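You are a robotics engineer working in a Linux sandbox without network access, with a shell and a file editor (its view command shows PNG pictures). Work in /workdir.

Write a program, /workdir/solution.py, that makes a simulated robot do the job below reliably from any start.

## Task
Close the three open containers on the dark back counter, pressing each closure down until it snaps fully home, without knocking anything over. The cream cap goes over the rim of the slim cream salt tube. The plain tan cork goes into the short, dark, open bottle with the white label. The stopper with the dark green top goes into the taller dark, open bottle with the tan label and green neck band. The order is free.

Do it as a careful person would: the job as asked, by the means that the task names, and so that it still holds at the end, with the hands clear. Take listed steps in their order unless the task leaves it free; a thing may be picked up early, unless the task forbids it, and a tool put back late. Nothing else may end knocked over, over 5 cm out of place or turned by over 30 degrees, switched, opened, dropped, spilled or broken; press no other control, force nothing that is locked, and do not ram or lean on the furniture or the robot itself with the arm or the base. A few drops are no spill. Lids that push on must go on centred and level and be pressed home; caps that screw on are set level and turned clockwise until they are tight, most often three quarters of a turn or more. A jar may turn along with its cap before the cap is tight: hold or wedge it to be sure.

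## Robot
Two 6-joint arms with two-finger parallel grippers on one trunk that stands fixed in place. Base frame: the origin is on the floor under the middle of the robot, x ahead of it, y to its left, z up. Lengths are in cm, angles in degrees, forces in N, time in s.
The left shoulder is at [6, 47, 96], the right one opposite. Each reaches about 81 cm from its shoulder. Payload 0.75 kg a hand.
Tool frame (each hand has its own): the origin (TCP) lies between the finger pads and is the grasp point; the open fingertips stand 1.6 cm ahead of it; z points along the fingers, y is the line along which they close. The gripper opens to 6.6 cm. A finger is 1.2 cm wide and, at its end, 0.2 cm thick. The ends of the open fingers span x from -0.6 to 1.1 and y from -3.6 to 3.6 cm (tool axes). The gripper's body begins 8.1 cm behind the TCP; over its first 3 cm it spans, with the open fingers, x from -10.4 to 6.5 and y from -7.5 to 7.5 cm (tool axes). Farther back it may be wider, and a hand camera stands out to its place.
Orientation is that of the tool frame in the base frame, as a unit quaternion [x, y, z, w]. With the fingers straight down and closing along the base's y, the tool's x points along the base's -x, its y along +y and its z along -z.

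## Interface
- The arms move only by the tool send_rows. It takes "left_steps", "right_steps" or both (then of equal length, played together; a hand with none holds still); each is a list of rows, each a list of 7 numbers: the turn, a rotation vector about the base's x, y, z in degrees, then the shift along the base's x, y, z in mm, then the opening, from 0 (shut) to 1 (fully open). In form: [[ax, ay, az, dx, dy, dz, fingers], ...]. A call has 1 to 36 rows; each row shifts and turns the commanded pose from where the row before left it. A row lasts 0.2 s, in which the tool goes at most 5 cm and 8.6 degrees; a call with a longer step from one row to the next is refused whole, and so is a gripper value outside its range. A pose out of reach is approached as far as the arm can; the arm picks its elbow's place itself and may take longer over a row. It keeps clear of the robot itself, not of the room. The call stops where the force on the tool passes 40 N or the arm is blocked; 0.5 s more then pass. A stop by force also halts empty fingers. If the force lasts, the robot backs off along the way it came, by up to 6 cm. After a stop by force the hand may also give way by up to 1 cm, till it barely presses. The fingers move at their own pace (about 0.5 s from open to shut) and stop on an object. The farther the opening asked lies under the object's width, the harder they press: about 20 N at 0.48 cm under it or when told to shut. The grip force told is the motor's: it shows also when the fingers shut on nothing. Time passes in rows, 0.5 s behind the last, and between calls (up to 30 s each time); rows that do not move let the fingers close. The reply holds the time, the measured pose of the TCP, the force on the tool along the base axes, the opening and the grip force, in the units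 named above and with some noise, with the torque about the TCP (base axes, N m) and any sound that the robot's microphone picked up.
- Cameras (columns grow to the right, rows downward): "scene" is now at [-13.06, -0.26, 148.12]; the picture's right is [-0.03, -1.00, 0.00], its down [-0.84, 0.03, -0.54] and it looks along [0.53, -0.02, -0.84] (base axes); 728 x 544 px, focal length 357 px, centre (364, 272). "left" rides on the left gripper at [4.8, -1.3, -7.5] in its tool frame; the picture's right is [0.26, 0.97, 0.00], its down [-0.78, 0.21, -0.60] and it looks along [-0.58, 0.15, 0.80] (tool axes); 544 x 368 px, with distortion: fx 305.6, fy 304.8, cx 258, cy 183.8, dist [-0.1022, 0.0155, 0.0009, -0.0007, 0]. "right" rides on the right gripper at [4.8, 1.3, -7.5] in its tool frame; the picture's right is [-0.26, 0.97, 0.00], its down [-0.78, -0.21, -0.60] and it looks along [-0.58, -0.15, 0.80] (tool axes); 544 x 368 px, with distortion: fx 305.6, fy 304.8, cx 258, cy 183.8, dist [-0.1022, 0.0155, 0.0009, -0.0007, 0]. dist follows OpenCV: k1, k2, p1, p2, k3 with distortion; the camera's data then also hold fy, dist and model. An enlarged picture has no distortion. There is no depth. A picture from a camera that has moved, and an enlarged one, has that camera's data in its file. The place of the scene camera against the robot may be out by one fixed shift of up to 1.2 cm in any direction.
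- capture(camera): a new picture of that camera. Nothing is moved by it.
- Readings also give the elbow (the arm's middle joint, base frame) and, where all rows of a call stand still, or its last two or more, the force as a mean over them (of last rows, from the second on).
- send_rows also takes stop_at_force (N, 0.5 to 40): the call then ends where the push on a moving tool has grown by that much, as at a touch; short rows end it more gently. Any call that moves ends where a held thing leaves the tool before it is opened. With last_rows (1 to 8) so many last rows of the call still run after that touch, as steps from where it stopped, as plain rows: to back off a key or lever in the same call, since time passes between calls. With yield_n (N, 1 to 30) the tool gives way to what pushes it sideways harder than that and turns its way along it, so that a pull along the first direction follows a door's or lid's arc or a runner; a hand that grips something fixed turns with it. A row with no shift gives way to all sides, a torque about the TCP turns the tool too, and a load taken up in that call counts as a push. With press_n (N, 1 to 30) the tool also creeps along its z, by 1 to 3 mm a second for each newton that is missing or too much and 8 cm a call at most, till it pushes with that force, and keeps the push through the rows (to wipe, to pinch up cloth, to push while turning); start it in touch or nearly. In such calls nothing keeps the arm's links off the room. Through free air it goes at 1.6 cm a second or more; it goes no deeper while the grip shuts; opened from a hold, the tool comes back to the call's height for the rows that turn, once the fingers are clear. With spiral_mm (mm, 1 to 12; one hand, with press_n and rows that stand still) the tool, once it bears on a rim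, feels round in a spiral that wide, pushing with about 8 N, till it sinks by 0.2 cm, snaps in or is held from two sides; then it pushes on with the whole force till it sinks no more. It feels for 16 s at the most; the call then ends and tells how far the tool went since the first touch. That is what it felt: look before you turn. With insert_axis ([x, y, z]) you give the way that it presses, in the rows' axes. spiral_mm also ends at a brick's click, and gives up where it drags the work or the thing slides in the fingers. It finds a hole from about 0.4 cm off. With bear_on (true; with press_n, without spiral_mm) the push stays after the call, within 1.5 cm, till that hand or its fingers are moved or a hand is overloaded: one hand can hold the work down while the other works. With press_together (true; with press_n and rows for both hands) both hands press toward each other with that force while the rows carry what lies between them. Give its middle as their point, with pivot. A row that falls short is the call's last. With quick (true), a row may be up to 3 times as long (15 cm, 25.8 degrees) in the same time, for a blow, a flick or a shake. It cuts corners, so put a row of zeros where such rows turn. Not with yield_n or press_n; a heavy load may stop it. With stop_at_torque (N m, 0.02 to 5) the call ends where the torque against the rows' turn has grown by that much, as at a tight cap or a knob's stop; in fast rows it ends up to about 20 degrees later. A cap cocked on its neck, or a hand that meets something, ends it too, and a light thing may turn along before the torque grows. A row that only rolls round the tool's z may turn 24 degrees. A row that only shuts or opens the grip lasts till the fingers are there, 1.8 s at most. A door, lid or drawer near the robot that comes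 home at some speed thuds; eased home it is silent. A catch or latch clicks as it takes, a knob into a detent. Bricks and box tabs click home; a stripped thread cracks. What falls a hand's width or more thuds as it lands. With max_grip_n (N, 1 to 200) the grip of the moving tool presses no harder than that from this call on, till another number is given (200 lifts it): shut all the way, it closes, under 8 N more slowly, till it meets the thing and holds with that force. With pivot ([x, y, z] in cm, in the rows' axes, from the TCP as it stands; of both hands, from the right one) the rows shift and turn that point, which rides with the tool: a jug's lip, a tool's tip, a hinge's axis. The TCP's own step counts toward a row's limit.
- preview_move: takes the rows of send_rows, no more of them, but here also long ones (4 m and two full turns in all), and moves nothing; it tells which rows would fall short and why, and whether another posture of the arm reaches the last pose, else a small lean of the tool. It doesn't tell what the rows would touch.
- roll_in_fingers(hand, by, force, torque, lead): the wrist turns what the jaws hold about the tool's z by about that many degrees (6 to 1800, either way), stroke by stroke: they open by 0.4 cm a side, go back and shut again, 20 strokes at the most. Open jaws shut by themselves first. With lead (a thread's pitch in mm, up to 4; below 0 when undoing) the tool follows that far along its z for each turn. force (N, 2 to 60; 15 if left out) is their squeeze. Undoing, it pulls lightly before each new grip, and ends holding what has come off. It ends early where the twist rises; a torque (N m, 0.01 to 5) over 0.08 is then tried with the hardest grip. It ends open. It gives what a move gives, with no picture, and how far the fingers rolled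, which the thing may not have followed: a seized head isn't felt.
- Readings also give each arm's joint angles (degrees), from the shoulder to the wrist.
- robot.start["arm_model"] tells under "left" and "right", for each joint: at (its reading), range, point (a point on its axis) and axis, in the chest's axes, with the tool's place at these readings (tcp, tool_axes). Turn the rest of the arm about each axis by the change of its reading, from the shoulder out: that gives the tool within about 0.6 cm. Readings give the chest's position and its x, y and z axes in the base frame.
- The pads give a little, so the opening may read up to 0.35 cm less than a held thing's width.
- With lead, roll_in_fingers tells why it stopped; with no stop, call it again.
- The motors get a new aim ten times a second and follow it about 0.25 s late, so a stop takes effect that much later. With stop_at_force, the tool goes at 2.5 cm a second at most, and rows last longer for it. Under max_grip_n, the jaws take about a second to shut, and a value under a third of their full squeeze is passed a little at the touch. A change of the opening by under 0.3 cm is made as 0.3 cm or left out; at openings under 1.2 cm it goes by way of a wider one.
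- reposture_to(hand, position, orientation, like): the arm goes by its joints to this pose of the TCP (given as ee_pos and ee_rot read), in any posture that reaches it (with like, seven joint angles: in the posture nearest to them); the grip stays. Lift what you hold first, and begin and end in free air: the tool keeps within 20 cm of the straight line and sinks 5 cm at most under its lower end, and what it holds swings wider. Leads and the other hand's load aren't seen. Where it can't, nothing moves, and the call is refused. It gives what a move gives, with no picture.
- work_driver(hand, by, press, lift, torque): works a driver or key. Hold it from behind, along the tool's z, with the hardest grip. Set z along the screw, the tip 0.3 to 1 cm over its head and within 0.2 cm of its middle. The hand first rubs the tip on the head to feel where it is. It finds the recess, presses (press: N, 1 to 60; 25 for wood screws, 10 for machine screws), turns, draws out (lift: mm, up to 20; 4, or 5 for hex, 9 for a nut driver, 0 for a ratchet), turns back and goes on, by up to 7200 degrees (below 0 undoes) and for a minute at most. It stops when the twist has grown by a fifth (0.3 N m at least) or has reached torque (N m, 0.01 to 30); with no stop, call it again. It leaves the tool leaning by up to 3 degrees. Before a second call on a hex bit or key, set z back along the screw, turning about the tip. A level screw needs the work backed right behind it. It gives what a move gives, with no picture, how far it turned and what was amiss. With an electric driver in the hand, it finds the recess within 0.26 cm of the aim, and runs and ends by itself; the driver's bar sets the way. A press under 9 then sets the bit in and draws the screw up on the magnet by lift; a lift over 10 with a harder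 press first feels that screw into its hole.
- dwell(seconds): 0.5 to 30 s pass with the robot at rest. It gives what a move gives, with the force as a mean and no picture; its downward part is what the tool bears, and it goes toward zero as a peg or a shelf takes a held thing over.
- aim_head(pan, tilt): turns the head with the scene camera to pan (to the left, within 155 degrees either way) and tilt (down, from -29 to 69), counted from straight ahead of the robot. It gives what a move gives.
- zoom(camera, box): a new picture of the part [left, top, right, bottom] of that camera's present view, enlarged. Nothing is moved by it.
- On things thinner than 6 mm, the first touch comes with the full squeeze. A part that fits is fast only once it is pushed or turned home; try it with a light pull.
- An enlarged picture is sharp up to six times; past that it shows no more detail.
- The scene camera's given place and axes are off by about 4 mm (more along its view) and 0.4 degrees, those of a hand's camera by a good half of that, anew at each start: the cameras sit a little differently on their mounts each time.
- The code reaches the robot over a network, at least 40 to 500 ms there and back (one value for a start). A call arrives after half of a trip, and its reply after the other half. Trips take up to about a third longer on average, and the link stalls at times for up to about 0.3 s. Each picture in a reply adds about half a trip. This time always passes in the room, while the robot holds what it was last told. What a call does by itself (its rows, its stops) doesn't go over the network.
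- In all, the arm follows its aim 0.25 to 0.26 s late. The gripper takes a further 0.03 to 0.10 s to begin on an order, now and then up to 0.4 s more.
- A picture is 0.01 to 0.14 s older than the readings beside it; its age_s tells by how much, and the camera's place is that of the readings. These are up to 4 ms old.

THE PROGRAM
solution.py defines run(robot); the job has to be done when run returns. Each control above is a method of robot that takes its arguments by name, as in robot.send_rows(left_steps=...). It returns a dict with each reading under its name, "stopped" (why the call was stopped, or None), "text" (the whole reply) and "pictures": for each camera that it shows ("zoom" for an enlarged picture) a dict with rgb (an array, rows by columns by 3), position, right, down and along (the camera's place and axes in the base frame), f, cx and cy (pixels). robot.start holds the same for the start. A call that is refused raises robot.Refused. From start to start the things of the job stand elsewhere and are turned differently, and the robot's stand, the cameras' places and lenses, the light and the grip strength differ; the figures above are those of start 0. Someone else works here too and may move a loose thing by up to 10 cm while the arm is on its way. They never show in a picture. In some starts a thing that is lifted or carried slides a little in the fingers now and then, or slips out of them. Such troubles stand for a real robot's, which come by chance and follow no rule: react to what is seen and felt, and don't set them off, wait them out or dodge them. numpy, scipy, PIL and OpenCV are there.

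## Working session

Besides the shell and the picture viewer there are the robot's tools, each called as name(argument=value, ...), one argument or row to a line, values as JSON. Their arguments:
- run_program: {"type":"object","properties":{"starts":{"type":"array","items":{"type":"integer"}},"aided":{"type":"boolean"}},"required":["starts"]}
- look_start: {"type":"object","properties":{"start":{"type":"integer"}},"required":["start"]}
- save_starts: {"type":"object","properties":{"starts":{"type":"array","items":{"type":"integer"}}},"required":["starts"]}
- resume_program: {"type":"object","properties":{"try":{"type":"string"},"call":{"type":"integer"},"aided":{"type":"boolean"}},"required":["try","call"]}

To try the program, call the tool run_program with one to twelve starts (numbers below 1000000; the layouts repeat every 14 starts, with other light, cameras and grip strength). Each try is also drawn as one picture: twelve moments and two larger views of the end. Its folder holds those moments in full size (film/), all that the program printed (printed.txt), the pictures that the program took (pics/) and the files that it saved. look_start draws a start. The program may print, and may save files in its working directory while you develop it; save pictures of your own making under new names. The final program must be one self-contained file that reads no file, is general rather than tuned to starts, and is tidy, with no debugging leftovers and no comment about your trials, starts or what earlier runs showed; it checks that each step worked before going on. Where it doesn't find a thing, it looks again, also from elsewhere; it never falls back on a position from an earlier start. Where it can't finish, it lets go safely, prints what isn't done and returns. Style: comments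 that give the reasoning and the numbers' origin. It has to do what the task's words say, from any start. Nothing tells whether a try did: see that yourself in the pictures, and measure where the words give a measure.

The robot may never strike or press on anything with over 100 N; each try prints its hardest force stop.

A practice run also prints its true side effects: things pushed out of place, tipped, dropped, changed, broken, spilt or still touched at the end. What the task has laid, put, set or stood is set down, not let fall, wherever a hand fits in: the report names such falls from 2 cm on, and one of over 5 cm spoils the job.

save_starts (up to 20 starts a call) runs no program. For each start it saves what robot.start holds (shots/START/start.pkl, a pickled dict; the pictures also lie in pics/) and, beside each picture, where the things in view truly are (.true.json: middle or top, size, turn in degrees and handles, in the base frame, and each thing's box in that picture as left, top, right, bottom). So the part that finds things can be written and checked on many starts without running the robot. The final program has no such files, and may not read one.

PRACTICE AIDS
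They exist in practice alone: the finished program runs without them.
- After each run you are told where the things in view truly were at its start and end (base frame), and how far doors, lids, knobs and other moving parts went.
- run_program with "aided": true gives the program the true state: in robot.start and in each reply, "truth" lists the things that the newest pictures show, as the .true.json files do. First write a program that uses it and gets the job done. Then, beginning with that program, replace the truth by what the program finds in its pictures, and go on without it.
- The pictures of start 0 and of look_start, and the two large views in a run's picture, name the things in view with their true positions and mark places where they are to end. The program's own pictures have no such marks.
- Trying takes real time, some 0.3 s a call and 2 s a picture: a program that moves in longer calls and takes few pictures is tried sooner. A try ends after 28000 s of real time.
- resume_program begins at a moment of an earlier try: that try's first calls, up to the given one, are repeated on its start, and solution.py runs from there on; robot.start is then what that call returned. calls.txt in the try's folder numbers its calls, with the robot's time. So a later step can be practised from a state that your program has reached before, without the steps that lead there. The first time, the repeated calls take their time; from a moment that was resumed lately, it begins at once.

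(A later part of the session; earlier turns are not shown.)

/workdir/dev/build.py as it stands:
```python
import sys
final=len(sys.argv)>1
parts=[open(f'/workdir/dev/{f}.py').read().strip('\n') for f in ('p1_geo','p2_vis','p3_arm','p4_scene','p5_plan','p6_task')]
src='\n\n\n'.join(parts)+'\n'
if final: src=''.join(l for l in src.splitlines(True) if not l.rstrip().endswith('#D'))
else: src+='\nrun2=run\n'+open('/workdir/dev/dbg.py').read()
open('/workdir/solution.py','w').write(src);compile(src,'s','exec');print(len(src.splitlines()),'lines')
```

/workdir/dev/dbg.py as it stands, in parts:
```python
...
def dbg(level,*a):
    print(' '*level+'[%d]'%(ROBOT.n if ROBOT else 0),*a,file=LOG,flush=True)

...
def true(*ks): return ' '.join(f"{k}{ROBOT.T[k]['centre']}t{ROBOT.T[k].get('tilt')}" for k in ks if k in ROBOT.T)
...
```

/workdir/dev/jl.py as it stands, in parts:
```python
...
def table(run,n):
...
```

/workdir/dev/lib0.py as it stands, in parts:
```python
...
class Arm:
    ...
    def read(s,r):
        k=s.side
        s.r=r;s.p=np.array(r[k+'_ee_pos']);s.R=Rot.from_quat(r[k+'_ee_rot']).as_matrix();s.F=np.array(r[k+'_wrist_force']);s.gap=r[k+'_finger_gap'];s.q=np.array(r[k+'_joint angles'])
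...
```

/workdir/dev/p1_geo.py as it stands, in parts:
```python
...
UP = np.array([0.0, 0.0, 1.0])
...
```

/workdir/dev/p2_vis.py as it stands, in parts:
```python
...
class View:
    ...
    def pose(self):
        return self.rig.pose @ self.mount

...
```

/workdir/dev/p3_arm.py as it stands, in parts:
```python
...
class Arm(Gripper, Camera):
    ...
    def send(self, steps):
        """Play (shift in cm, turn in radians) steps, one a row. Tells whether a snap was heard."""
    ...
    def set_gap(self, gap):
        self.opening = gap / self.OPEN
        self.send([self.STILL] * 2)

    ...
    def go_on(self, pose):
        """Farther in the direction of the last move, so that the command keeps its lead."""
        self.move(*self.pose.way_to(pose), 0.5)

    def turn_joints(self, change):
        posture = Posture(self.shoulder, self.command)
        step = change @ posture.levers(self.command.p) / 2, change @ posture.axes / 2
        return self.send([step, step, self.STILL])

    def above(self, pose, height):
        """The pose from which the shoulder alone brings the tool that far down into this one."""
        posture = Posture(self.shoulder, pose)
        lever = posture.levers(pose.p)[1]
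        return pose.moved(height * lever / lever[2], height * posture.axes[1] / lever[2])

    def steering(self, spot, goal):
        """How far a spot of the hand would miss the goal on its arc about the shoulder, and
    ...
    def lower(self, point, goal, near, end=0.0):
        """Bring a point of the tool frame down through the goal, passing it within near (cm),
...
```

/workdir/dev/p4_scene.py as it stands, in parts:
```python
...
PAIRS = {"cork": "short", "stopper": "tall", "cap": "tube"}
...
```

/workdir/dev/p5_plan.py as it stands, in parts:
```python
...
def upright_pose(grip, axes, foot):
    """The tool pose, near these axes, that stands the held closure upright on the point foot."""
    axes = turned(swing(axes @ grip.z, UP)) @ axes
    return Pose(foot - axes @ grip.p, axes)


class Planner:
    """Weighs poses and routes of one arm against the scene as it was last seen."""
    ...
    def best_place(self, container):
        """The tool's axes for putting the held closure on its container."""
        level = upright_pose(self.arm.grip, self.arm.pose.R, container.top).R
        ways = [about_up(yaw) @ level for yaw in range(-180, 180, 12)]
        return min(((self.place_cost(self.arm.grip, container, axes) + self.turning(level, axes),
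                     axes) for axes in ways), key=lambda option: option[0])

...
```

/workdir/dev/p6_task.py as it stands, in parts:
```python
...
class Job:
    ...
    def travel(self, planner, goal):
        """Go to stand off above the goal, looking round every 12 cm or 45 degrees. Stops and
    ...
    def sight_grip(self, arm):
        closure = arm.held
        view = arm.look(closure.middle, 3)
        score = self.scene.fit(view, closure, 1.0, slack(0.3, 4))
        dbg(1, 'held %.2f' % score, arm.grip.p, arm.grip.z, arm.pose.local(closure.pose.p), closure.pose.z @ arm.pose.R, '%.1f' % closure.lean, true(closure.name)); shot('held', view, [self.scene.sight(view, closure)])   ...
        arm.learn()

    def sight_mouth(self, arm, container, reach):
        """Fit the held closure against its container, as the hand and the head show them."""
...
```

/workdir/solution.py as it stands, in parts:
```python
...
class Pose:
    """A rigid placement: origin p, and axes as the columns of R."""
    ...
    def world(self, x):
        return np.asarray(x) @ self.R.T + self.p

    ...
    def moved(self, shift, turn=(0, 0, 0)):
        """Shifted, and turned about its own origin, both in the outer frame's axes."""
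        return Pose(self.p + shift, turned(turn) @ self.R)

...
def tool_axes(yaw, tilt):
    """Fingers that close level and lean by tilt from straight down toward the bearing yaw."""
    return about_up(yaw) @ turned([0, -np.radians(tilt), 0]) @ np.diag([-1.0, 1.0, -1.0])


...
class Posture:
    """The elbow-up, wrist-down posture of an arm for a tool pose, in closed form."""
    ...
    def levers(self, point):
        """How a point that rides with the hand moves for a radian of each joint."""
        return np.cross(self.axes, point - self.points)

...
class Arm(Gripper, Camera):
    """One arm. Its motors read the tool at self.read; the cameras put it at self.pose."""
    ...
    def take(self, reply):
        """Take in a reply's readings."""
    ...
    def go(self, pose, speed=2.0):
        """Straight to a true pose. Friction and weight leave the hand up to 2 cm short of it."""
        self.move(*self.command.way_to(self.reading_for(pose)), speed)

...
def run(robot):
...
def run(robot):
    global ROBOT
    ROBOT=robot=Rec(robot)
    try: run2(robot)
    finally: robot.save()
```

```bash
cd /workdir && grep -E 'PICK|PLACE|LOWERED|PRESSED|mouth|held|doubt|gap| on |#|press|eased' runs/013_start0/dbg.txt | sed -E 's/ +/ /g; s/(cork|stopper|cap|tube|short|tall)\[[^]]*\]t[0-9]+//g' | cut -c1-190
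```

```text
 [14] on cork 0.07 0.05 0.30 [ 0.01 -0.03 -0.27]  
 [15] on stopper 0.15 0.12 0.43 [0.01 0.02 3.09]  
 [16] on cap 0.45 0.28 0.31 [ 0. -0.02 2.34]  
[16] PICK cork left 1.63 -60/10
 [44] gap 2.27
 [46] held 0.72 [0.21 0. 3.28] [-0.16 -0.02 -0.99] [0.42 0.07 3.45] [-0.17 -0.02 -0.99] 3.4 
[46] PLACE cork 1.72 -90/10
 [65] held 0.66 [0.42 0.07 3.45] [-0.17 -0.02 -0.99] [0.41 0.06 3.47] [-0.17 -0.02 -0.98] 1.7 
 [67] mouth 0.49 0.61 ['0.70/274', '0.96/107', '0.80/368', '0.89/95'] mono [-0.26 0.52 6.53] st [-0.21 0.46 6.55] lean3.2 grip [0.39 0.05 3.52] err [-0.3 0.65 -0.59]  
 [70] mouth 0.56 0.60 ['0.60/304', '0.97/106', '0.82/408', '0.93/85'] mono [ 0.22 -0.02 2.18] st [0.08 0.05 2.22] lean1.6 grip [0.42 0.05 3.46] err [-0.5 0.59 -0.69]  
 [81] mouth 0.53 0.62 ['0.80/257', '0.98/106', '0.83/393', '0.96/81'] mono [ 0.22 -0.11 0.79] st [ 0.11 -0.09 0.78] lean1.6 grip [0.4 0.05 3.48] err [-0.49 0.52 -0.48]  
 [86] mouth 0.56 0.59 ['0.83/250', '0.97/107', '0.80/386', '0.91/82'] mono [-0.03 -0.07 0.4 ] st [-0.07 -0. 0.4 ] lean1.2 grip [0.4 0.06 3.49] err [-0.55 0.52 -0.47]  
 [98] mouth 0.57 0.60 ['0.82/216', '0.98/107', '0.80/375', '0.89/73'] mono [-0.13 0.04 0. ] st [-0.12 0.04 0. ] lean0.7 grip [0.38 0.06 3.49] err [-0.57 0.53 -0.46]  
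[98] LOWERED cork 0 False [-0.12 0.04 0. ]
 [102] mouth 0.50 0.61 ['0.57/305', '0.96/106', '0.80/400', '0.94/85'] mono [ 0.23 -0.19 1.56] st [ 0.21 -0.04 1.68] lean1.5 grip [0.43 0.04 3.44] err [-0.5 0.52 -0.6 ]  
 [116] mouth 0.57 0.61 ['0.83/259', '0.99/108', '0.82/390', '0.90/80'] mono [ 0.07 -0.05 0.87] st [ 0.09 -0.07 0.85] lean2.0 grip [0.4 0.04 3.48] err [-0.54 0.51 -0.5 ]  
 [121] mouth 0.57 0.61 ['0.83/252', '0.96/107', '0.85/390', '0.94/81'] mono [ 0.05 -0.16 0.42] st [ 0.02 -0.1 0.4 ] lean1.4 grip [0.41 0.05 3.48] err [-0.57 0.49 -0.48]  
 [153] mouth 0.58 0.61 ['0.83/192', '0.97/71', '0.82/377', '0.88/48'] mono [-0.05 0.04 -0.53] st [-0.01 0.01 -0.55] lean0.9 grip [0.39 0.07 3.49] err [-0.59 0.53 -0.47]  
[153] LOWERED cork 1 True [-0.01 0.01 -0.55]
 [154] press [-0.11 0.04 -0.46] [-4. 1.7 0.5] 2.27 False
 [155] press [-0.07 0.02 -0.68] [ 3.6 -0.6 6.6] 2.27 False
 [156] press [-0.03 -0. -0.92] [-4.5 1. 5.7] 2.27 False
 [157] press [-0.04 -0.01 -0.94] [-6.9 2.8 8.8] 2.27 False
 [158] press [-0.03 -0.02 -0.95] [-1.7 0. 13.1] 2.27 False
[159] # send_rows ['heard: snap']
 [159] press [ 0.02 -0.01 -1.08] [11.3 -6.3 21.1] 2.27 True
 [160] eased [ 0. -0.02 -1.06] [-8.7 4.3 4.3]
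 [162] mouth 0.62 0.62 ['0.83/115', '0.93/70', '0.84/355', '0.95/42'] mono [-0.01 0.06 -1.57] st [ 0.04 -0.06 -1.56] lean0.6 grip [0.37 0.08 3.44] err [-0.55 0.53 -0.47]  
[162] PRESSED cork True [ 0.04 -0.06 -1.56]
 [172] on cork 0.83 0.88 0.95 [-0.01 0.03 1.56]  
 [173] on stopper 0.17 0.14 0.44 [0.01 0.02 3.09]  
 [174] on cap 0.46 0.30 0.31 [ 0. -0.02 2.34]  
[174] PICK stopper right 1.67 -24/10
 [204] gap 2.75
 [206] held 0.57 [0.65 0. 3.5 ] [-0.19 0.02 -0.98] [ 0.68 -0.03 3.53] [-0.19 0.01 -0.98] 1.5 
[206] PLACE stopper 1.42 3/11
 [216] held 0.59 [ 0.68 -0.03 3.53] [-0.19 0.01 -0.98] [ 0.68 -0.03 3.52] [-0.19 0.01 -0.98] 0.5 
 [218] mouth 0.65 0.64 ['0.79/298', '0.92/118', '0.81/396', '1.00/104'] mono [ 0.21 -0.01 4.93] st [ 0.2 -0.05 4.87] lean0.2 grip [ 0.68 -0.03 3.52] err [-0.5 0.3 -0.2]  
 [221] mouth 0.68 0.72 ['0.71/316', '0.97/117', '0.82/419', '0.91/88'] mono [ 0.08 -0.08 1.33] st [ 0.09 -0.12 1.24] lean0.7 grip [ 0.68 -0.05 3.52] err [-0.44 0.32 -0.22]  
 [234] mouth 0.59 0.70 ['0.71/308', '0.97/117', '0.79/413', '0.92/86'] mono [-0.06 -0.02 0.79] st [-0.05 -0.06 0.69] lean1.0 grip [ 0.68 -0.05 3.51] err [-0.48 0.31 -0.22]  
 [238] mouth 0.64 0.70 ['0.75/299', '0.97/117', '0.78/414', '0.92/86'] mono [-0.05 -0.03 0.51] st [-0.05 -0.07 0.45] lean0.8 grip [ 0.68 -0.05 3.51] err [-0.49 0.34 -0.17]  
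 [260] mouth 0.61 0.72 ['0.79/270', '0.94/115', '0.81/405', '0.87/67'] mono [-0.05 -0.08 -0.01] st [-0.02 -0.12 -0.06] lean0.8 grip [ 0.65 -0.06 3.54] err [-0.55 0.36 -0.14]  
[260] LOWERED stopper 0 False [-0.02 -0.12 -0.06]
 [264] mouth 0.59 0.70 ['0.70/319', '0.97/117', '0.81/419', '0.90/91'] mono [-0.06 0.07 1.45] st [-0.04 0.03 1.32] lean1.7 grip [ 0.68 -0.04 3.52] err [-0.52 0.33 -0.12]  
 [276] mouth 0.56 0.70 ['0.72/305', '0.97/117', '0.80/411', '0.92/85'] mono [-0.07 0.07 0.73] st [-0.06 0.04 0.64] lean1.0 grip [ 0.68 -0.04 3.51] err [-0.57 0.34 -0.13]  
 [283] mouth 0.63 0.70 ['0.73/300', '0.96/117', '0.81/413', '0.92/84'] mono [ 0.03 -0.02 0.5 ] st [ 0.04 -0.05 0.43] lean0.8 grip [ 0.69 -0.03 3.51] err [-0.55 0.34 -0.11]  
 [302] mouth 0.65 0.73 ['0.81/260', '0.99/101', '0.79/387', '0.89/55'] mono [-0.05 0.03 -0.02] st [-0.05 -0. -0.06] lean0.9 grip [ 0.65 -0.05 3.53] err [-0.59 0.35 -0.07]  
[302] LOWERED stopper 1 False [-0.05 -0. -0.06]
 [306] mouth 0.64 0.70 ['0.70/317', '0.97/117', '0.81/419', '0.93/90'] mono [-0.09 -0.03 1.39] st [-0.07 -0.08 1.25] lean1.4 grip [ 0.69 -0.03 3.52] err [-0.61 0.35 -0.05]  
 [318] mouth 0.59 0.70 ['0.73/309', '0.94/120', '0.80/412', '0.95/86'] mono [-0.01 0.11 0.83] st [0.01 0.08 0.73] lean1.7 grip [ 0.69 -0.03 3.51] err [-0.61 0.37 -0.06]  
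 [325] mouth 0.69 0.72 ['0.76/279', '0.97/117', '0.76/410', '0.89/84'] mono [-0.06 -0.03 0.18] st [-0.05 -0.06 0.11] lean0.7 grip [ 0.68 -0.02 3.51] err [-0.66 0.39 -0.03]  
 [338] mouth 0.58 0.72 ['0.79/270', '0.97/107', '0.77/408', '0.83/54'] mono [-0.03 -0.06 -0.02] st [-0.03 -0.09 -0.07] lean0.7 grip [ 0.66 -0.03 3.53] err [-0.69 0.38 -0.05]  
[338] LOWERED stopper 2 False [-0.03 -0.09 -0.07]
 [342] mouth 0.65 0.69 ['0.72/314', '0.95/120', '0.79/418', '0.92/88'] mono [-0.15 -0.07 1.33] st [-0.13 -0.11 1.2 ] lean1.4 grip [ 0.69 -0.03 3.51] err [-0.69 0.4 -0.01]  
 [355] mouth 0.66 0.71 ['0.73/310', '0.97/120', '0.81/413', '0.94/85'] mono [-0.01 0.08 0.9 ] st [0.02 0.05 0.79] lean1.1 grip [ 0.69 -0.03 3.52] err [-0.66 0.39 -0.03]  
 [358] mouth 0.64 0.70 ['0.76/294', '0.95/119', '0.80/413', '0.89/84'] mono [-0.07 0.03 0.5 ] st [-0.04 0.01 0.4 ] lean0.5 grip [ 0.69 -0.02 3.52] err [-0.65 0.38 -0.02]  
 [379] mouth 0.60 0.71 ['0.82/268', '0.92/116', '0.77/405', '0.87/82'] mono [-0.08 -0.07 -0. ] st [-0.02 -0.11 -0.05] lean1.8 grip [ 0.62 -0.05 3.55] err [-0.69 0.4 0.02]  
[379] LOWERED stopper 3 False [-0.02 -0.11 -0.05]
 [383] mouth 0.65 0.69 ['0.71/322', '0.95/118', '0.78/420', '0.92/100'] mono [-0.24 -0.09 1.45] st [-0.22 -0.12 1.26] lean2.2 grip [ 0.69 -0.02 3.51] err [-0.68 0.41 0.02]  
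 [393] mouth 0.61 0.69 ['0.72/308', '0.95/120', '0.77/415', '0.92/86'] mono [-0.06 -0.02 0.94] st [-0.04 -0.06 0.82] lean0.9 grip [ 0.69 -0.02 3.51] err [-0.72 0.41 0.02]  
 [398] mouth 0.60 0.69 ['0.76/296', '0.95/120', '0.79/413', '0.87/83'] mono [-0.02 0.01 0.45] st [ 0.01 -0.02 0.36] lean0.6 grip [ 0.69 -0.01 3.51] err [-0.68 0.39 0. ]  
 [407] mouth 0.61 0.72 ['0.84/261', '0.93/116', '0.77/401', '0.92/64'] mono [-0.04 -0.01 -0. ] st [-0. -0.07 -0.07] lean1.3 grip [ 0.64 -0.05 3.55] err [-0.73 0.4 0.05]  
[407] LOWERED stopper 4 False [-0. -0.07 -0.07]
[409] # send_rows ['heard: thud']
 [418] on cork 0.83 0.87 0.95 [-0.01 0.03 1.56]  
 [419] on stopper 0.16 0.16 0.32 [0.01 0.02 3.32]  
 [420] on cap 0.41 0.31 0.26 [ 0. -0.02 2.34]  
[420] PICK cap right 2.55 84/30
 [451] gap 2.83
 [453] held 0.49 [1.06 0. 2.42] [-0.52 -0.01 -0.86] [1.03 0.02 2.43] [-0.51 -0.01 -0.86] 2.8 
[453] PLACE cap 2.25 83/31
 [460] held 0.48 [1.03 0.02 2.43] [-0.51 -0.01 -0.86] [1.03 0.02 2.43] [-0.51 -0.01 -0.86] 1.6 
 [462] mouth 0.52 0.83 ['0.93/80', '0.96/113', '0.99/224', '1.00/68'] mono [-0.64 -0.79 5.75] st [-0.68 -0.72 5.67] lean1.0 grip [1.03 0.02 2.45] err [-0.39 0.19 0.18]  
 [465] mouth 0.45 0.87 ['0.88/113', '0.94/113', '1.00/215', '1.00/63'] mono [ 0.03 -0.09 2.63] st [ 0.03 -0.02 2.57] lean1.5 grip [1.03 0.02 2.44] err [-0.31 0.2 0.13]  
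 [470] mouth 0.43 0.89 ['0.98/101', '0.94/113', '0.99/182', '0.97/61'] mono [ 0.03 -0.02 0.66] st [ 0.03 -0. 0.64] lean0.3 grip [1.03 0.02 2.43] err [-0.29 0.21 0.11]  
 [475] mouth 0.48 0.91 ['1.00/65', '0.95/112', '1.00/156', '0.95/61'] mono [0.07 0.08 0.16] st [0.08 0.09 0.19] lean0.4 grip [1.03 0.02 2.43] err [-0.29 0.23 0.15]  
 [487] mouth 0.50 0.90 ['0.98/63', '0.95/112', '1.00/150', '0.97/59'] mono [-0.09 0.07 0.04] st [-0.09 0.08 0.09] lean0.6 grip [1.03 0.02 2.43] err [-0.36 0.21 0.21]  
[487] LOWERED cap 0 False [-0.09 0.08 0.09]
 [491] mouth 0.44 0.90 ['0.90/112', '0.96/113', '0.99/188', '1.00/62'] mono [-0.13 -0.09 1.03] st [-0.13 -0.09 1.02] lean0.5 grip [1.03 0.02 2.43] err [-0.31 0.22 0.13]  
 [494] mouth 0.42 0.88 ['0.91/107', '0.96/112', '0.99/194', '1.00/62'] mono [0.18 0.04 0.82] st [0.18 0.05 0.8 ] lean0.8 grip [1.04 0.02 2.42] err [-0.31 0.21 0.13]  
 [504] mouth 0.48 0.91 ['0.99/86', '0.96/112', '1.00/161', '0.95/62'] mono [0.05 0.03 0.43] st [0.05 0.04 0.39] lean0.8 grip [1.03 0.02 2.43] err [-0.29 0.21 0.15]  
 [539] mouth 0.41 0.89 ['1.00/44', '0.95/112', '0.99/145', '0.98/61'] mono [-0.1 -0.1 -0.43] st [-0.09 -0.08 -0.63] lean0.6 grip [1.03 0.02 2.43] err [-0.22 0.2 0.03]  
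[539] LOWERED cap 1 True [-0.09 -0.08 -0.63]
 [540] press [-0.13 -0.12 -0.58] [-10.4 -8.3 2.8] 2.83 False
 [541] press [-0.12 -0.1 -1.01] [-5. -6.1 5.2] 2.83 False
 [542] press [ 0.04 0.05 -1.04] [-18.8 -17.3 8.5] 2.83 False
 [543] press [ 0.04 0.08 -1.05] [-4.7 -5.1 11. ] 2.83 False
 [544] press [ 0. 0.08 -1.06] [-4. -3.5 13.8] 2.83 False
 [545] press [-0. 0.08 -1.07] [ 5. 4.4 19.4] 2.83 False
[546] # send_rows ['heard: snap']
 [546] press [-0.03 -0. -1.16] [-0.9 -0.9 20.2] 2.83 True
 [547] eased [ 0.02 0.01 -1.15] [3.1 2.4 3.2]
 [549] mouth 0.40 0.90 ['0.91/34', '0.96/112', '1.00/126', '0.98/59'] mono [ 0.02 -0.02 -1.71] st [ 0.02 0.01 -1.6 ] lean1.0 grip [1.03 0.01 2.42] err [-0.21 0.25 0.15]  
[549] PRESSED cap True [ 0.02 0.01 -1.6 ]
 [559] on cork 0.83 0.87 0.95 [-0.01 0.03 1.56]  
 [560] on stopper 0.17 0.19 0.39 [0.01 0.04 3.04]  
 [561] on cap 0.95 0.96 0.99 [-0. 0.03 1.67]  
```

```bash
cd /workdir && python3 - <<'E'
import sys,re;sys.path.insert(0,'dev')
from jl import *
L={}
for l in open('runs/013_start0/dbg.txt'):
    m=re.match(r'\s*\[(\d+)\] lower \S+ \S+ \S+ (\[.*?\])',l)
    if m: L[int(m[1])]=np.array(m[2][1:-1].split(),float)
T=table('013_start0','right')
f=lambda a,k=100:' '.join('%4d'%round(k*x) for x in a)
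for p,c in zip(T,T[1:]):
    if (277<=c[0]<=300 or 319<=c[0]<=336 or 505<=c[0]<=537) and c[0] in L: print(c[0],'dc',f(c[2][:5]-p[2][:5]),'|dq',f(c[1][:5]-p[1][:5]),'|lead',f(c[2][:5]-c[1][:5]),'|',f(L[c[0]]))
E
```

```text
277 dc   -7   24    0   -1   -7 |dq    2    0   16   -2  -14 |lead   37  122  -89  -45   61 |   -8    4   56
278 dc   -8    0    0   -1  -11 |dq    0    0    0    0    0 |lead   29  122  -89  -47   50 |   -8    4   56
279 dc   -8    0    0   -1  -11 |dq    4    6    6    0  -13 |lead   18  116  -95  -47   52 |   -8    8   48
280 dc  -11    0    0   -1   -6 |dq   -2    6   -7  -10    9 |lead    8  110  -88  -39   37 |   -5    3   47
281 dc   -6    0    0   -1   -6 |dq  -18   11   -6   11    1 |lead   21   99  -82  -51   29 |    2   -5   41
284 dc    7    0    0    1    0 |dq    3    8   -4  -10    4 |lead   25   92  -79  -40   26 |    5   -6   39
285 dc    8    0    0    1    1 |dq    0    0    0    0    0 |lead   33   92  -79  -39   27 |    5   -6   39
286 dc    8    0    0    1    1 |dq    0    0    0    0    0 |lead   42   92  -79  -38   28 |    5   -6   39
287 dc    8    0    0    1    1 |dq    0    0    0    0    0 |lead   50   92  -79  -37   30 |    5   -6   39
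288 dc    8    0    0    1    1 |dq    8   -4    4    9   -7 |lead   51   96  -83  -44   39 |    0    2   40
289 dc    0   24    0    0    0 |dq   -3    5   -1    2  -20 |lead   54  116  -82  -46   59 |    8    6   38
290 dc    0    0    0    0   22 |dq    1   10    5    7   11 |lead   53  106  -87  -52   69 |    1    4   26
291 dc   -3    0    0    0    6 |dq    0    0    0    0    0 |lead   50  106  -87  -53   75 |    1    4   26
292 dc   -3    0    0    0    6 |dq    0    0    0    0    0 |lead   47  106  -87  -53   81 |    1    4   26
293 dc   -3    0    0    0    6 |dq    0    0    0    0    0 |lead   44  106  -87  -53   87 |    1    4   26
294 dc   -3    0    0    0    6 |dq    1    9   -9   -1   16 |lead   40   98  -78  -52   77 |   -1    3   23
295 dc   -3   24    0    0    1 |dq    1    6    4   -2    7 |lead   36  116  -82  -51   71 |   -5    0   16
296 dc   -3    0    0   -1   -9 |dq    3    5    4   -1   -8 |lead   29  111  -86  -50   70 |   -5    3   10
297 dc   -6    0    0   -1   -5 |dq    5   14   -1  -13   12 |lead   19   97  -85  -38   52 |   -8    0   -1
298 dc    0   24    0    0    0 |dq    0    0    0    0    0 |lead   19  121  -85  -38   52 |   -8    0   -1
299 dc    0   24    0    0    0 |dq   -4   -1   10   10  -17 |lead   23  147  -95  -48   69 |   -7    1   -5
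300 dc    0   24    0    0    0 |dq    0    0    0    0    0 |lead   23  172  -95  -48   69 |   -7    1   -5
319 dc   -6   24    0   -1   12 |dq    0   37   -6   -5   18 |lead   22  118 -123  -29   96 |   -1    4   45
320 dc   -4    0    0    0    3 |dq    0    0    0    0    0 |lead   18  118 -123  -30   99 |   -1    4   45
321 dc   -4    0    0    0    3 |dq    0    0    0    0    0 |lead   14  118 -123  -30  101 |   -1    4   45
322 dc   -4    0    0    0    3 |dq   -1   -1    2    0   -1 |lead   12  119 -125  -31  105 |   -1    3   45
323 dc   -3   24    0    0    1 |dq  -10   52  -21    5   41 |lead   19   91 -104  -36   65 |   -3   -8   11
326 dc    2    0    0    0  -16 |dq    0    0    0    0    0 |lead   20   91 -104  -36   49 |   -5   -6   11
327 dc    2    0    0    0  -16 |dq   -4    6   -2    8    5 |lead   26   85 -102  -44   29 |   -5   -7    7
328 dc    2    0    0    0  -18 |dq    6   -2    6  -18   -5 |lead   22   87 -108  -26   15 |   -5   -8    6
329 dc    4    0    0    0  -19 |dq   -2   -6   11   19  -38 |lead   28   93 -119  -45   34 |   -1    3    7
330 dc   -3   24    0    0    2 |dq   -3    2    1    3  -35 |lead   28  116 -120  -48   71 |   11   10    7
331 dc   -1    0    0    0   33 |dq    2    0   -1  -17   -1 |lead   25  116 -119  -31  104 |   15    6    8
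332 dc    4    0    0    1   35 |dq   -2   -3    3    7   24 |lead   32  119 -123  -37  114 |    5    0    7
333 dc    4    0    0    1    9 |dq    1    4   -5   -1   18 |lead   35  115 -117  -35  105 |    1   -3    6
334 dc    0   24    0    0    0 |dq    2   18  -14   -3   31 |lead   33  122 -103  -32   74 |   -3   -6   -3
335 dc    0   24    0    0    0 |dq    0    0    0    0    0 |lead   33  146 -103  -32   74 |   -3   -6   -3
336 dc    0   24    0    0    0 |dq   -1   -1    2    0   -1 |lead   34  172 -105  -32   75 |   -3   -7   -3
505 dc    0   18    0    0    0 |dq    4   -1   -1  -16   -1 |lead   46  -38 -148 -115  -50 |    5    4   39
506 dc    0   18    0    0    0 |dq   -4   -6   49    9  -30 |lead   50  -14 -197 -123  -20 |    1   -7   19
507 dc    6    0    0    1  -23 |dq    0    0    0    0    0 |lead   55  -14 -197 -122  -44 |    1   -7   19
508 dc    6    0    0    1  -23 |dq    0    0    0    0    0 |lead   61  -14 -197 -121  -67 |    1   -7   19
509 dc    6    0    0    1  -23 |dq    6    1  -65  -12   16 |lead   60  -15 -132 -109 -106 |   14   14   57
510 dc   -2   21    0   -1   24 |dq    5    6   41   13  -59 |lead   54   -1 -173 -123  -23 |   12   17   32
511 dc   -6    0    0   -2   39 |dq    3   -4    5    0   26 |lead   45    4 -178 -124   -9 |    0   13   30
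512 dc   -8    0    0   -1   12 |dq   -1    4   -9  -20   40 |lead   37    0 -169 -106  -38 |   -6    3   25
513 dc   -4    0    0    0  -18 |dq    0   -3    8    0    7 |lead   34    3 -177 -105  -63 |  -10    0   23
514 dc   -3    0    0    1  -31 |dq    2    3   16   19  -56 |lead   29    1 -193 -124  -38 |   -4   10   18
515 dc   -8    0    0   -1    5 |dq   -6  -11   24    8  -24 |lead   27   11 -217 -133   -9 |    2    6   18
516 dc   -2   18    0    0    5 |dq   -4    0  -57  -13   71 |lead   29   29 -160 -120  -75 |    5    5   45
517 dc    0   18    0    0    0 |dq    0    0    0    0    0 |lead   29   47 -161 -120  -75 |    5    5   45
518 dc    0   18    0    0    0 |dq   -2    6    0    4  -15 |lead   31   59 -160 -124  -60 |   10    6   41
519 dc    1    0    0    0    9 |dq    0    0    0    0    0 |lead   32   59 -160 -125  -51 |   10    6   41
520 dc    1    0    0    0    9 |dq    0    0    2   14   -3 |lead   33   59 -162 -139  -39 |    8   10   42
521 dc   -2    0    0    0   11 |dq    0    0    0    0    0 |lead   31   59 -162 -139  -28 |    8   10   42
522 dc   -2    0    0    0   11 |dq   -1    5  -16  -22   59 |lead   30   54 -147 -117  -75 |   -2   -3   37
523 dc    3    0    0    1  -29 |dq   -3   -6    5   -2  -12 |lead   35   61 -152 -115  -92 |    4   -4   42
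524 dc    6    0    0    1  -24 |dq    3   -2    0  -14  -15 |lead   38   62 -152 -100 -101 |    8   -2   44
525 dc    6    0    0    1  -12 |dq    2   10  -22   16  -11 |lead   42   52 -130 -115 -103 |   13   12   50
526 dc   -1    0    0   -1   20 |dq   -3   -4   32   27  -42 |lead   44   56 -162 -142  -41 |   14   13   42
527 dc   -2    0    0   -1   31 |dq    0   -1   -3  -21   49 |lead   42   58 -160 -122  -59 |    3    1   37
528 dc    2    0    0    1  -13 |dq    0    0    0    0    0 |lead   44   58 -160 -121  -72 |    3    1   37
529 dc    2    0    0    1  -13 |dq   -1    5  -34   -8   27 |lead   47   53 -126 -113 -112 |    7    4   49
530 dc    2   18    0    0   -6 |dq    0    0    0    0    0 |lead   49   70 -126 -113 -117 |    7    4   49
531 dc    2   18    0    0   -6 |dq    1   15   15   -9  -33 |lead   50   73 -141 -103  -91 |   10    1   25
532 dc    4    0    0    0    7 |dq    2    1   -4   -2    2 |lead   53   72 -137 -101  -85 |    9    3   26
533 dc    3    0    0    0    9 |dq    0    0    0    2  -11 |lead   55   71 -137 -103  -65 |   13    6   27
534 dc    2    0    0    0   20 |dq   12    0   50  -10  -44 |lead   46   72 -187  -93   -1 |    1    4   -1
535 dc    0   18    0    0    0 |dq   -6    0   10   33   31 |lead   52   89 -198 -126  -32 |  -13   -2   -8
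536 dc    0   18    0    0    0 |dq    4    8    0  -18    1 |lead   48   99 -198 -107  -33 |  -15   -5  -19
537 dc    0   18    0    0    0 |dq   -4   51  -54   -5   47 |lead   51   66 -145 -102  -80 |  -17   -8  -48
```

```bash
cd /workdir/dev
cat > xb.py <<'E'
# build solution.py with an experiment file appended instead of run()
import sys,subprocess
subprocess.run(['python3','/workdir/dev/build.py']);s=open('/workdir/solution.py').read()
open('/workdir/solution.py','w').write(s+'\n'+open(sys.argv[1]).read())
E
cat > x1.py <<'E'
def run2(robot):
    A=Arm(robot,'right')
    def step(ch,n=2,**kw):
        P=Posture(A.shoulder,A.command);ch=np.radians(ch);st=(ch@P.levers(A.command.p)/n,ch@P.axes/n)
        q0=np.array(robot.log[-1][2]['right_joint angles']);p0=A.read.world([.7,0,3.5])
        r=robot.send_rows(right_steps=[np.r_[np.degrees(st[1]),10*st[0],1].tolist()]*n+[[0]*6+[1]],**kw);A.take(r)
        for _ in range(n):A.command=A.command.moved(*st)
        return np.delete(np.array(r['right_joint angles'])-q0,2),A.read.world([.7,0,3.5])-p0,r['t']
    for kw in ({},dict(yield_n=30),dict(stop_at_force=40),dict(stop_at_torque=5),dict(quick=True)):
        A.go(Pose([30,-10,110],tool_axes(30,20)));A.go(Pose([30,-10,105],tool_axes(30,20)),1)
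        for nm,ch in (('sh',[0,.2,0,0,0,0]),('wa',[.08,0,0,0,0,0])):
            o=[step(ch,**kw) for i in range(12)]
            dbg(0,kw,nm,'dt %.1f'%(o[-1][2]-o[-2][2]));dbg(0,'\n',np.array([x[1]*100 for x in o]).T.round().astype(int))
E
python3 xb.py x1.py
```

```text
1316 lines
```

run_program(
  starts=[0],
  aided=true,
)

```text
start 0: the program ran to its end; ended at 185 s after 130 calls; force stops 0; side effects: none; picture: runs/014_start0/film.png
truly, at the start (base frame, cm): salt tube middle [47.9, 2.4, 78.4], turned 42.0 degrees; gin bottle middle [46.2, 23.2, 82.1], turned 103.0 degrees; gin bottle middle [45.9, -21.1, 84.5], turned -171.0 degrees; gin bottle stopper middle [41.0, 6.0, 75.5], turned -90.0 degrees; syrup bottle cap middle [56.0, -24.0, 94.6], turned -98.0 degrees; salt tube cap middle [43.0, -2.0, 75.0], turned -90.0 degrees; gin bottle stopper middle [42.0, -10.0, 75.5], turned -90.0 degrees; tall ribbed glass middle [57.0, 17.6, 80.2], turned -46.0 degrees; ribbed glass middle [57.0, 26.0, 78.4], turned -57.0 degrees; syrup bottle middle [56.0, -24.0, 84.6], turned -98.0 degrees
truly, at the end (base frame, cm): salt tube middle [47.9, 2.4, 78.4], turned 42.0 degrees; gin bottle middle [46.2, 23.2, 82.1], turned 103.0 degrees; gin bottle middle [45.9, -21.1, 84.5], turned -171.0 degrees; gin bottle stopper middle [42.0, -10.0, 75.5], turned -90.0 degrees; salt tube cap middle [43.0, -2.0, 75.0], turned -90.0 degrees; gin bottle stopper middle [41.0, 6.0, 75.5], turned -90.0 degrees; syrup bottle middle [56.0, -24.0, 84.6], turned -98.0 degrees; tall ribbed glass middle [57.0, 17.6, 80.2], turned -46.0 degrees; ribbed glass middle [57.0, 26.0, 78.4], turned -57.0 degrees
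```

```bash
cd /workdir && cut -c1-200 runs/014_start0/dbg.txt | awk '!(/#/ && c++>2)'
```

```text
[14] {} sh dt 1.4
[14] 
 [[  3   1   1  -1   0   2   1   0  -5   1  -1   3]
 [  5  -1   1   0   0  -1   0  -1  -9   0   0   5]
 [ -5   0  -1  -6   0   0   0   0 -16 -12  -3 -30]]
[26] {} wa dt 1.4
[26] 
 [[  0   0   0  -9 -10   0  -9 -11   0  -6 -12  -3]
 [ -1   0   0   7   7   0   7   7   0   6   0   4]
 [ -9   0   0   1  -2   0   3   0   0  -1  -3   0]]
[40] {'yield_n': 30} sh dt 1.3
[40] 
 [[  2   1   5   1   0   0   0   2   0   2  -5   0]
 [  5  -6  -3  -3 -10   0   1   3  -1   2  -4  -1]
 [ -5 -22   1  -4  -2   0   0   1   0  -9 -24  -5]]
[52] {'yield_n': 30} wa dt 1.4
[52] 
 [[  0   0   2  -5  -9  -2  -6  -9  -6 -10  -9   0]
 [  0   0  -1   3   8   2   2   6   2   4  11   0]
 [  0   0  -6   0  -2   0  -2   2  -1  -1   0   0]]
[66] {'stop_at_force': 40} sh dt 1.4
[66] 
 [[ -2  -4   0  -1  -3  14   1   0   2   0   2   0]
 [  1 -10   2  -1 -11  -6   2   0   5   0   2   0]
 [-17 -12  -5  -6  -3   0   1   0   1   0 -37   0]]
[78] {'stop_at_force': 40} wa dt 1.4
[78] 
 [[  0   0  -1  -5 -10 -10   0  -6  -9  -3  -8 -16]
 [  0   0   0   3   4  10   0   3   8   2   3  10]
 [ -1   0   0   2  -3   2   0  -1   0   0  -2  -1]]
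[92] {'stop_at_torque': 5} sh dt 1.4
[92] 
 [[  3   0   0   0   5   0   0  -3   0  11  10   2]
 [ -2   5   0  -3  -4   0  -1  -3  -1  -9  -3  -1]
 [-12 -13   1 -15   3   0   0  -1  -1  -4 -16   0]]
[104] {'stop_at_torque': 5} wa dt 1.4
[104] 
 [[ -9   0  -9 -12  -1  -3  -6  -8  -4 -10  -9  -5]
 [  6   0   6   9   0   3   2   4   5   5   6   4]
 [ -6   0  -3  -1  -1   0  -1   2  -2  -1 -11  -1]]
[118] {'quick': True} sh dt 1.4
[118] 
 [[  2   3  11  -3   0   0 -14   5   0   5   3   2]
 [  4  -6  -6  -5   0   0  -4   5   0  -2  -1   7]
 [ -9  -4  -3  -6   0   0  -6   2   0 -41  -2   0]]
[130] {'quick': True} wa dt 1.4
[130] 
 [[  1   0  -1   0 -19   0 -11 -13  -5   0  -6 -15]
 [  3   0   0   0  -3   0  10   5   0   0   6  12]
 [ -8   0   0   0 -17   0  -6  -4  -3   0   1   1]]
```

```bash
cd /workdir/dev && cat > x2.py <<'E'
def hover(arm,point,goal,near,top):
    for i in range(60):
        spot=arm.pose.world(point);h=spot[2]-goal[2];miss,turns=arm.steering(spot,goal)
        if h<top and miss<near or h<.04: break
        drop=np.clip(.5*(h-.3),.12,.6) if h>top else 0
        arm.turn_joints(turns*(miss>.5*near)*max(1,.08/miss)-arm.SHOULDER*drop/arm.posture.levers(spot)[1,2])
    return i
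def sh(arm,*cms):
    P=Posture(arm.shoulder,arm.command);l=P.levers(arm.command.p)[1]
    arm.send([(l*c/l[2],P.axes[1]*c/l[2]) for c in cms]+[arm.STILL])
def place(self,arm):
    closure=arm.held;self.sight_grip(arm)
    container=self.things[PAIRS[closure.name]];planner=Planner(self.scene,arm,closure);cost,axes=planner.best_place(container)
    self.travel(planner,upright_pose(arm.grip,axes,container.top));self.sight_mouth(arm,container,1.0)
    arm.go(arm.above(upright_pose(arm.grip,axes,container.top),2.4),1.0);self.sight_mouth(arm,container,0.6)
    arm.go_on(arm.above(upright_pose(arm.grip,axes,container.top),1.8))
    E=lambda:closure.pose.p-container.top
    arm.lower(arm.grip.p,container.top,.1,.7);self.sight_mouth(arm,container,.4)
    for t in range(25):
        n=hover(arm,arm.grip.p,container.top,.045,.22);e0=E();self.sight_mouth(arm,container,.4);e1=E()
        if t==24: break
        k=t%3
        sh(arm,*[(-.8,),(-1.4,.5),(-.2,-.2,-.2,-.2)][k]);e2=E()
        dbg(0,'TRIAL',closure.name,k,'n',n,'enc',e0,'vis',e1,'after',e2,'IN' if e2[2]<-.2 else '','F%.0f'%arm.force[2],'lean%.1f'%closure.lean)
        sh(arm,.6,.6,.6)
        while E()[2]<.25: sh(arm,.2,.2)
        sh(arm,-.5,-.5)
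    r=arm.robot.send_rows(**{arm.name+'_steps':[[0]*7]*3},press_n=12,spiral_mm=3,insert_axis=[0,0,-1]);arm.take(r);arm.command=arm.read
    self.sight_mouth(arm,container,.6);dbg(0,'SPIRAL',E(),true(closure.name,container.name))
    arm.go(arm.pose.moved(6*UP),1)
    self.travel(planner,self.origin);arm.go(self.origin.moved(.3*UP),1)
    arm.held=None;arm.set_gap(planner.gap);arm.go(arm.pose.moved(6*UP),1)
Job.place=place
_pick=Job.pick
def pick(self,arm,name):
    c=self.things[name];p=c.pose;_pick(self,arm,name);self.origin=upright_pose(arm.grip,arm.pose.R,p.p)
Job.pick=pick
E
python3 xb.py x2.py
```

```text
1316 lines
```

run_program(
  starts=[0],
  aided=true,
)

```text
start 0: the program crashed; ended at 711 s after 558 calls; force stops 0; side effects: gin tipped; gin was pushed out of place; picture: runs/015_start0/film.png
truly, at the start (base frame, cm): salt tube middle [47.9, 2.4, 78.4], turned 42.0 degrees; gin bottle middle [46.2, 23.2, 82.1], turned 103.0 degrees; gin bottle middle [45.9, -21.1, 84.5], turned -171.0 degrees; gin bottle stopper middle [41.0, 6.0, 75.5], turned -90.0 degrees; syrup bottle cap middle [56.0, -24.0, 94.6], turned -98.0 degrees; salt tube cap middle [43.0, -2.0, 75.0], turned -90.0 degrees; gin bottle stopper middle [42.0, -10.0, 75.5], turned -90.0 degrees; tall ribbed glass middle [57.0, 17.6, 80.2], turned -46.0 degrees; ribbed glass middle [57.0, 26.0, 78.4], turned -57.0 degrees; syrup bottle middle [56.0, -24.0, 84.6], turned -98.0 degrees
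truly, at the end (base frame, cm): 
truly, parts that move: wine cooler door turns from 0 (shut) to 88 (open) degrees: 0 at the start, 0 to 0 on the way, 0 at the end; middle drawer slides from 0 (shut) to 360 (open) mm: 0 at the start, 0 to 0 on the way, 0 at the end
Traceback (most recent call last):
  File "solution.py", line 1315, in run
    try: run2(robot)
         ~~~~^^^^^^^
  File "solution.py", line 1269, in run
    job.place(arm)
    ~~~~~~~~~^^^^^
  File "solution.py", line 1348, in place
    self.travel(planner,self.origin);arm.go(self.origin.moved(.3*UP),1)
                                     ~~~~~~^^^^^^^^^^^^^^^^^^^^^^^^^^^^
  File "solution.py", line 745, in go
    self.move(*self.command.way_to(self.reading_for(pose)), speed)
    ~~~~~~~~~^^^^^^^^^^^^^^^^^^^^^^^^^^^^^^^^^^^^^^^^^^^^^^^^^^^^^
  File "solution.py", line 741, in move
    self.send(steps[first:first + 36])
    ~~~~~~~~~^^^^^^^^^^^^^^^^^^^^^^^^^
  File "solution.py", line 729, in send
    raise Setback(trouble)
<run_path>.Setback: the cork slipped out of the fingers
```

```bash
cd /workdir && cat > dev/tr.py <<'E'
import re,sys,numpy as np
for l in open(sys.argv[1]):
    if 'TRIAL' in l:
        l=re.sub(r'\[([-\d. ]+)\]',lambda m:','.join('%d'%round(100*float(x)) for x in m[1].split()),l.split('TRIAL')[1]);print(re.sub(r'enc \S+ vis |after ','',l.strip()))
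    elif 'SPIRAL' in l or '#' in l: print(l.strip()[:330])
E
python3 dev/tr.py runs/015_start0/dbg.txt
```

```text
cork 0 n 4 4,-2,2 -1,7,-65 IN F4 lean0.6
cork 1 n 10 13,-7,3 -11,4,-80 IN F-0 lean0.6
cork 2 n 12 1,4,13 11,6,-2  F10 lean0.6
cork 0 n 9 -4,2,22 -8,5,-48 IN F0 lean0.5
cork 1 n 8 -17,-1,2 -9,-2,-4  F8 lean0.5
cork 2 n 9 -1,5,24 -2,8,-53 IN F0 lean2.0
cork 0 n 19 -15,4,3 -19,7,-5  F6 lean1.4
cork 1 n 13 5,-6,1 -9,4,-94 IN F0 lean2.4
cork 2 n 13 -8,2,-6 4,-3,-61 IN F2 lean1.7
cork 0 n 13 -6,-1,1 -14,2,-74 IN F4 lean2.4
cork 1 n 12 3,1,19 2,3,-75 IN F5 lean2.2
cork 2 n 12 11,7,4 21,3,0  F3 lean1.2
cork 0 n 13 7,-4,1 7,-8,-62 IN F3 lean1.9
cork 1 n 11 -13,-1,3 -4,-6,-7  F11 lean1.7
cork 2 n 9 -2,4,17 -8,5,-52 IN F2 lean4.0
cork 0 n 14 0,0,12 0,3,-47 IN F4 lean3.6
cork 1 n 11 -1,-5,2 -8,0,-88 IN F5 lean4.0
cork 2 n 11 3,-8,1 -2,-6,-62 IN F6 lean3.6
cork 0 n 10 -4,0,-1 -5,-1,-56 IN F4 lean3.5
cork 1 n 8 6,-3,8 27,-17,3  F7 lean2.7
cork 2 n 7 2,7,18 10,3,0  F11 lean3.1
cork 0 n 7 4,-1,18 -3,4,-49 IN F4 lean4.0
cork 1 n 11 1,8,2 8,-19,-19  F11 lean3.3
cork 2 n 15 12,30,8 2,32,-1  F5 lean9.0
[550] # send_rows ['the left tool went since the first touch: [0.02, 0.05, -0.11]', 'heard: snap', 'stopped in row 3 (left hand): it sank and bears again, or is held from two sides; the commanded pose is now the measured one']
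[552] SPIRAL [-0.    0.19 -1.4 ] cork[33.8, 14.6, 102.8]t5 short[46.2, 23.2, 82.1]t0
[558] # send_rows ['heard: thud', 'stopped in row 25 (left hand): the held thing left the tool; the commanded pose is now the measured one']
```

```bash
cd /workdir/dev && python3 - <<'E'
s=open('x2.py').read()
s=s.replace("if h<top and miss<near or h<.04: break","""if .05<h<top and miss<near or h<-.15: break
        if h<.05:
            while arm.pose.world(point)[2]-goal[2]<.15: sh(arm,.2,.2)
            sh(arm,-.4,-.4);continue""")
s=s.replace("np.clip(.5*(h-.3),.12,.6)","np.clip(.4*(h-.3),.12,.6)").replace(".045,.22",".04,.33")
s=s.replace("range(25)","range(19)").replace("t==24","t==18").replace("k=t%3","k=t%2").replace("(-1.4,.5)","(-1.1,)")
a=s.index("    r=arm.robot.send_rows");b=s.index("    arm.held=None")
s=s[:a]+'''    hover(arm,arm.grip.p,container.top+[.2,0,0],.05,.33)
    r=arm.robot.send_rows(**{arm.name+'_steps':[[0]*7]*3},press_n=15,spiral_mm=4,insert_axis=[0,0,-1]);arm.take(r);arm.command=arm.read
    self.sight_mouth(arm,container,.6);dbg(0,'SPIRAL',E(),true(closure.name,container.name))
'''+s[b:]
s+='\nPAIRS={"cap":"tube","stopper":"tall"}\n'
open('x2.py','w').write(s)
E
python3 xb.py x2.py
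```

```text
1316 lines
```

run_program(
  starts=[0],
  aided=true,
)

```text
start 0: the program ran to its end; ended at 1719 s after 1304 calls; force stops 0; side effects: none; picture: runs/016_start0/film.png
truly, at the start (base frame, cm): salt tube middle [47.9, 2.4, 78.4], turned 42.0 degrees; gin bottle middle [46.2, 23.2, 82.1], turned 103.0 degrees; gin bottle middle [45.9, -21.1, 84.5], turned -171.0 degrees; gin bottle stopper middle [41.0, 6.0, 75.5], turned -90.0 degrees; syrup bottle cap middle [56.0, -24.0, 94.6], turned -98.0 degrees; salt tube cap middle [43.0, -2.0, 75.0], turned -90.0 degrees; gin bottle stopper middle [42.0, -10.0, 75.5], turned -90.0 degrees; tall ribbed glass middle [57.0, 17.6, 80.2], turned -46.0 degrees; ribbed glass middle [57.0, 26.0, 78.4], turned -57.0 degrees; syrup bottle middle [56.0, -24.0, 84.6], turned -98.0 degrees
truly, at the end (base frame, cm): salt tube middle [47.9, 2.3, 78.4], turned 42.0 degrees; gin bottle middle [46.2, 23.2, 82.1], turned 103.0 degrees; gin bottle middle [45.9, -21.1, 84.5], turned -171.0 degrees; gin bottle stopper middle [35.9, -28.6, 75.5], turned -118.0 degrees; syrup bottle cap middle [56.0, -24.0, 94.6], turned -98.0 degrees; wine cooler door middle [55.8, -50.1, 97.5], turned to 0.0 degrees (shut 0.0, open 88.0); gin bottle stopper middle [41.0, 6.0, 75.5], turned -90.0 degrees; syrup bottle middle [56.0, -24.0, 84.6], turned -98.0 degrees; ribbed glass middle [57.0, 26.0, 78.4], turned -57.0 degrees; tall ribbed glass middle [57.0, 17.6, 80.3], turned -46.0 degrees; vermouth bottle cap middle [63.5, -40.6, 106.2], turned -97.0 degrees; ribbed glass middle [57.0, 34.0, 78.4], turned -68.0 degrees; tall ribbed glass middle [57.0, 42.5, 80.2], turned -79.0 degrees
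truly, parts that move: wine cooler door turns from 0 (shut) to 88 (open) degrees: 0 at the start, 0 to 0 on the way, 0 at the end; middle drawer slides from 0 (shut) to 360 (open) mm: 0 at the start, 0 to 0 on the way, 0 at the end
```

```bash
cd /workdir && python3 dev/tr.py runs/016_start0/dbg.txt
```

```text
cap 0 n 4 6,5,16 6,-5,-29 IN F3 lean0.5
cap 1 n 17 0,3,29 -19,-13,-101 IN F3 lean1.3
cap 0 n 21 1,-3,8 -5,-9,-40 IN F3 lean1.0
cap 1 n 10 1,6,28 1,13,26  F2 lean0.9
cap 0 n 7 5,8,30 6,10,28  F3 lean0.6
cap 1 n 56 -1,3,12 -10,-1,-54 IN F5 lean1.6
cap 0 n 40 5,2,23 -1,-6,-47 IN F2 lean2.2
cap 1 n 11 6,2,33 5,-4,27  F3 lean2.0
cap 0 n 5 2,2,27 -8,-5,-46 IN F2 lean2.6
cap 1 n 22 2,4,28 -11,-9,-64 IN F5 lean3.1
cap 0 n 59 11,4,25 15,5,32  F-2 lean2.2
cap 1 n 18 0,-11,-20 -20,-33,-92 IN F-1 lean4.0
cap 0 n 32 8,1,4 6,5,-1  F-0 lean3.2
cap 1 n 27 6,1,8 3,1,8  F-3 lean3.3
cap 0 n 2 0,-2,14 -9,-14,10  F2 lean3.7
cap 1 n 9 5,9,30 4,20,-10  F5 lean3.3
cap 0 n 21 -7,-1,22 6,8,5  F8 lean3.4
cap 1 n 8 0,-1,11 1,0,10  F-0 lean3.8
[710] # send_rows ['the right tool went since the first touch: [0.22, -0.42, -0.26]']
[712] SPIRAL [ 0.59  0.15 -0.01] cap[48.5, 2.5, 83.8]t2 tube[47.9, 2.3, 78.4]t0
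stopper 0 n 2 -4,-2,19 0,1,-3  F2 lean0.4
stopper 1 n 15 -1,0,24 18,10,-6  F2 lean0.8
stopper 0 n 15 2,5,19 18,15,21  F-4 lean1.6
stopper 1 n 11 0,-3,17 2,-3,-5  F6 lean1.1
stopper 0 n 8 1,2,31 1,6,-7  F3 lean1.5
stopper 1 n 9 -2,-1,21 6,1,-83 IN F-2 lean2.3
stopper 0 n 6 -4,2,31 6,18,-5  F8 lean2.3
stopper 1 n 14 3,-1,18 15,0,-72 IN F-2 lean2.7
stopper 0 n 26 1,3,23 -8,-2,15  F3 lean2.9
stopper 1 n 23 -2,-2,21 -2,-4,-10  F5 lean2.7
stopper 0 n 8 -2,-3,28 4,7,29  F2 lean2.7
stopper 1 n 22 4,4,22 4,8,22  F2 lean3.2
stopper 0 n 28 -4,-2,13 4,4,-12  F2 lean3.4
stopper 1 n 1 -2,1,31 3,6,27  F6 lean3.6
stopper 0 n 0 2,2,25 3,2,26  F1 lean3.4
stopper 1 n 35 -2,1,9 2,0,-13  F2 lean3.8
stopper 0 n 59 -12,-5,12 -17,-10,-9  F4 lean4.4
stopper 1 n 50 2,2,13 0,-3,-11  F9 lean4.3
[1291] # send_rows ['the right tool went since the first touch: [-0.37, -0.21, -0.14]']
[1293] SPIRAL [ 0.36  0.06 -0.09] stopper[46.1, -21.1, 96.5]t4 tall[45.9, -21.1, 84.5]t0
[1294] # send_rows ['heard: thud']
```

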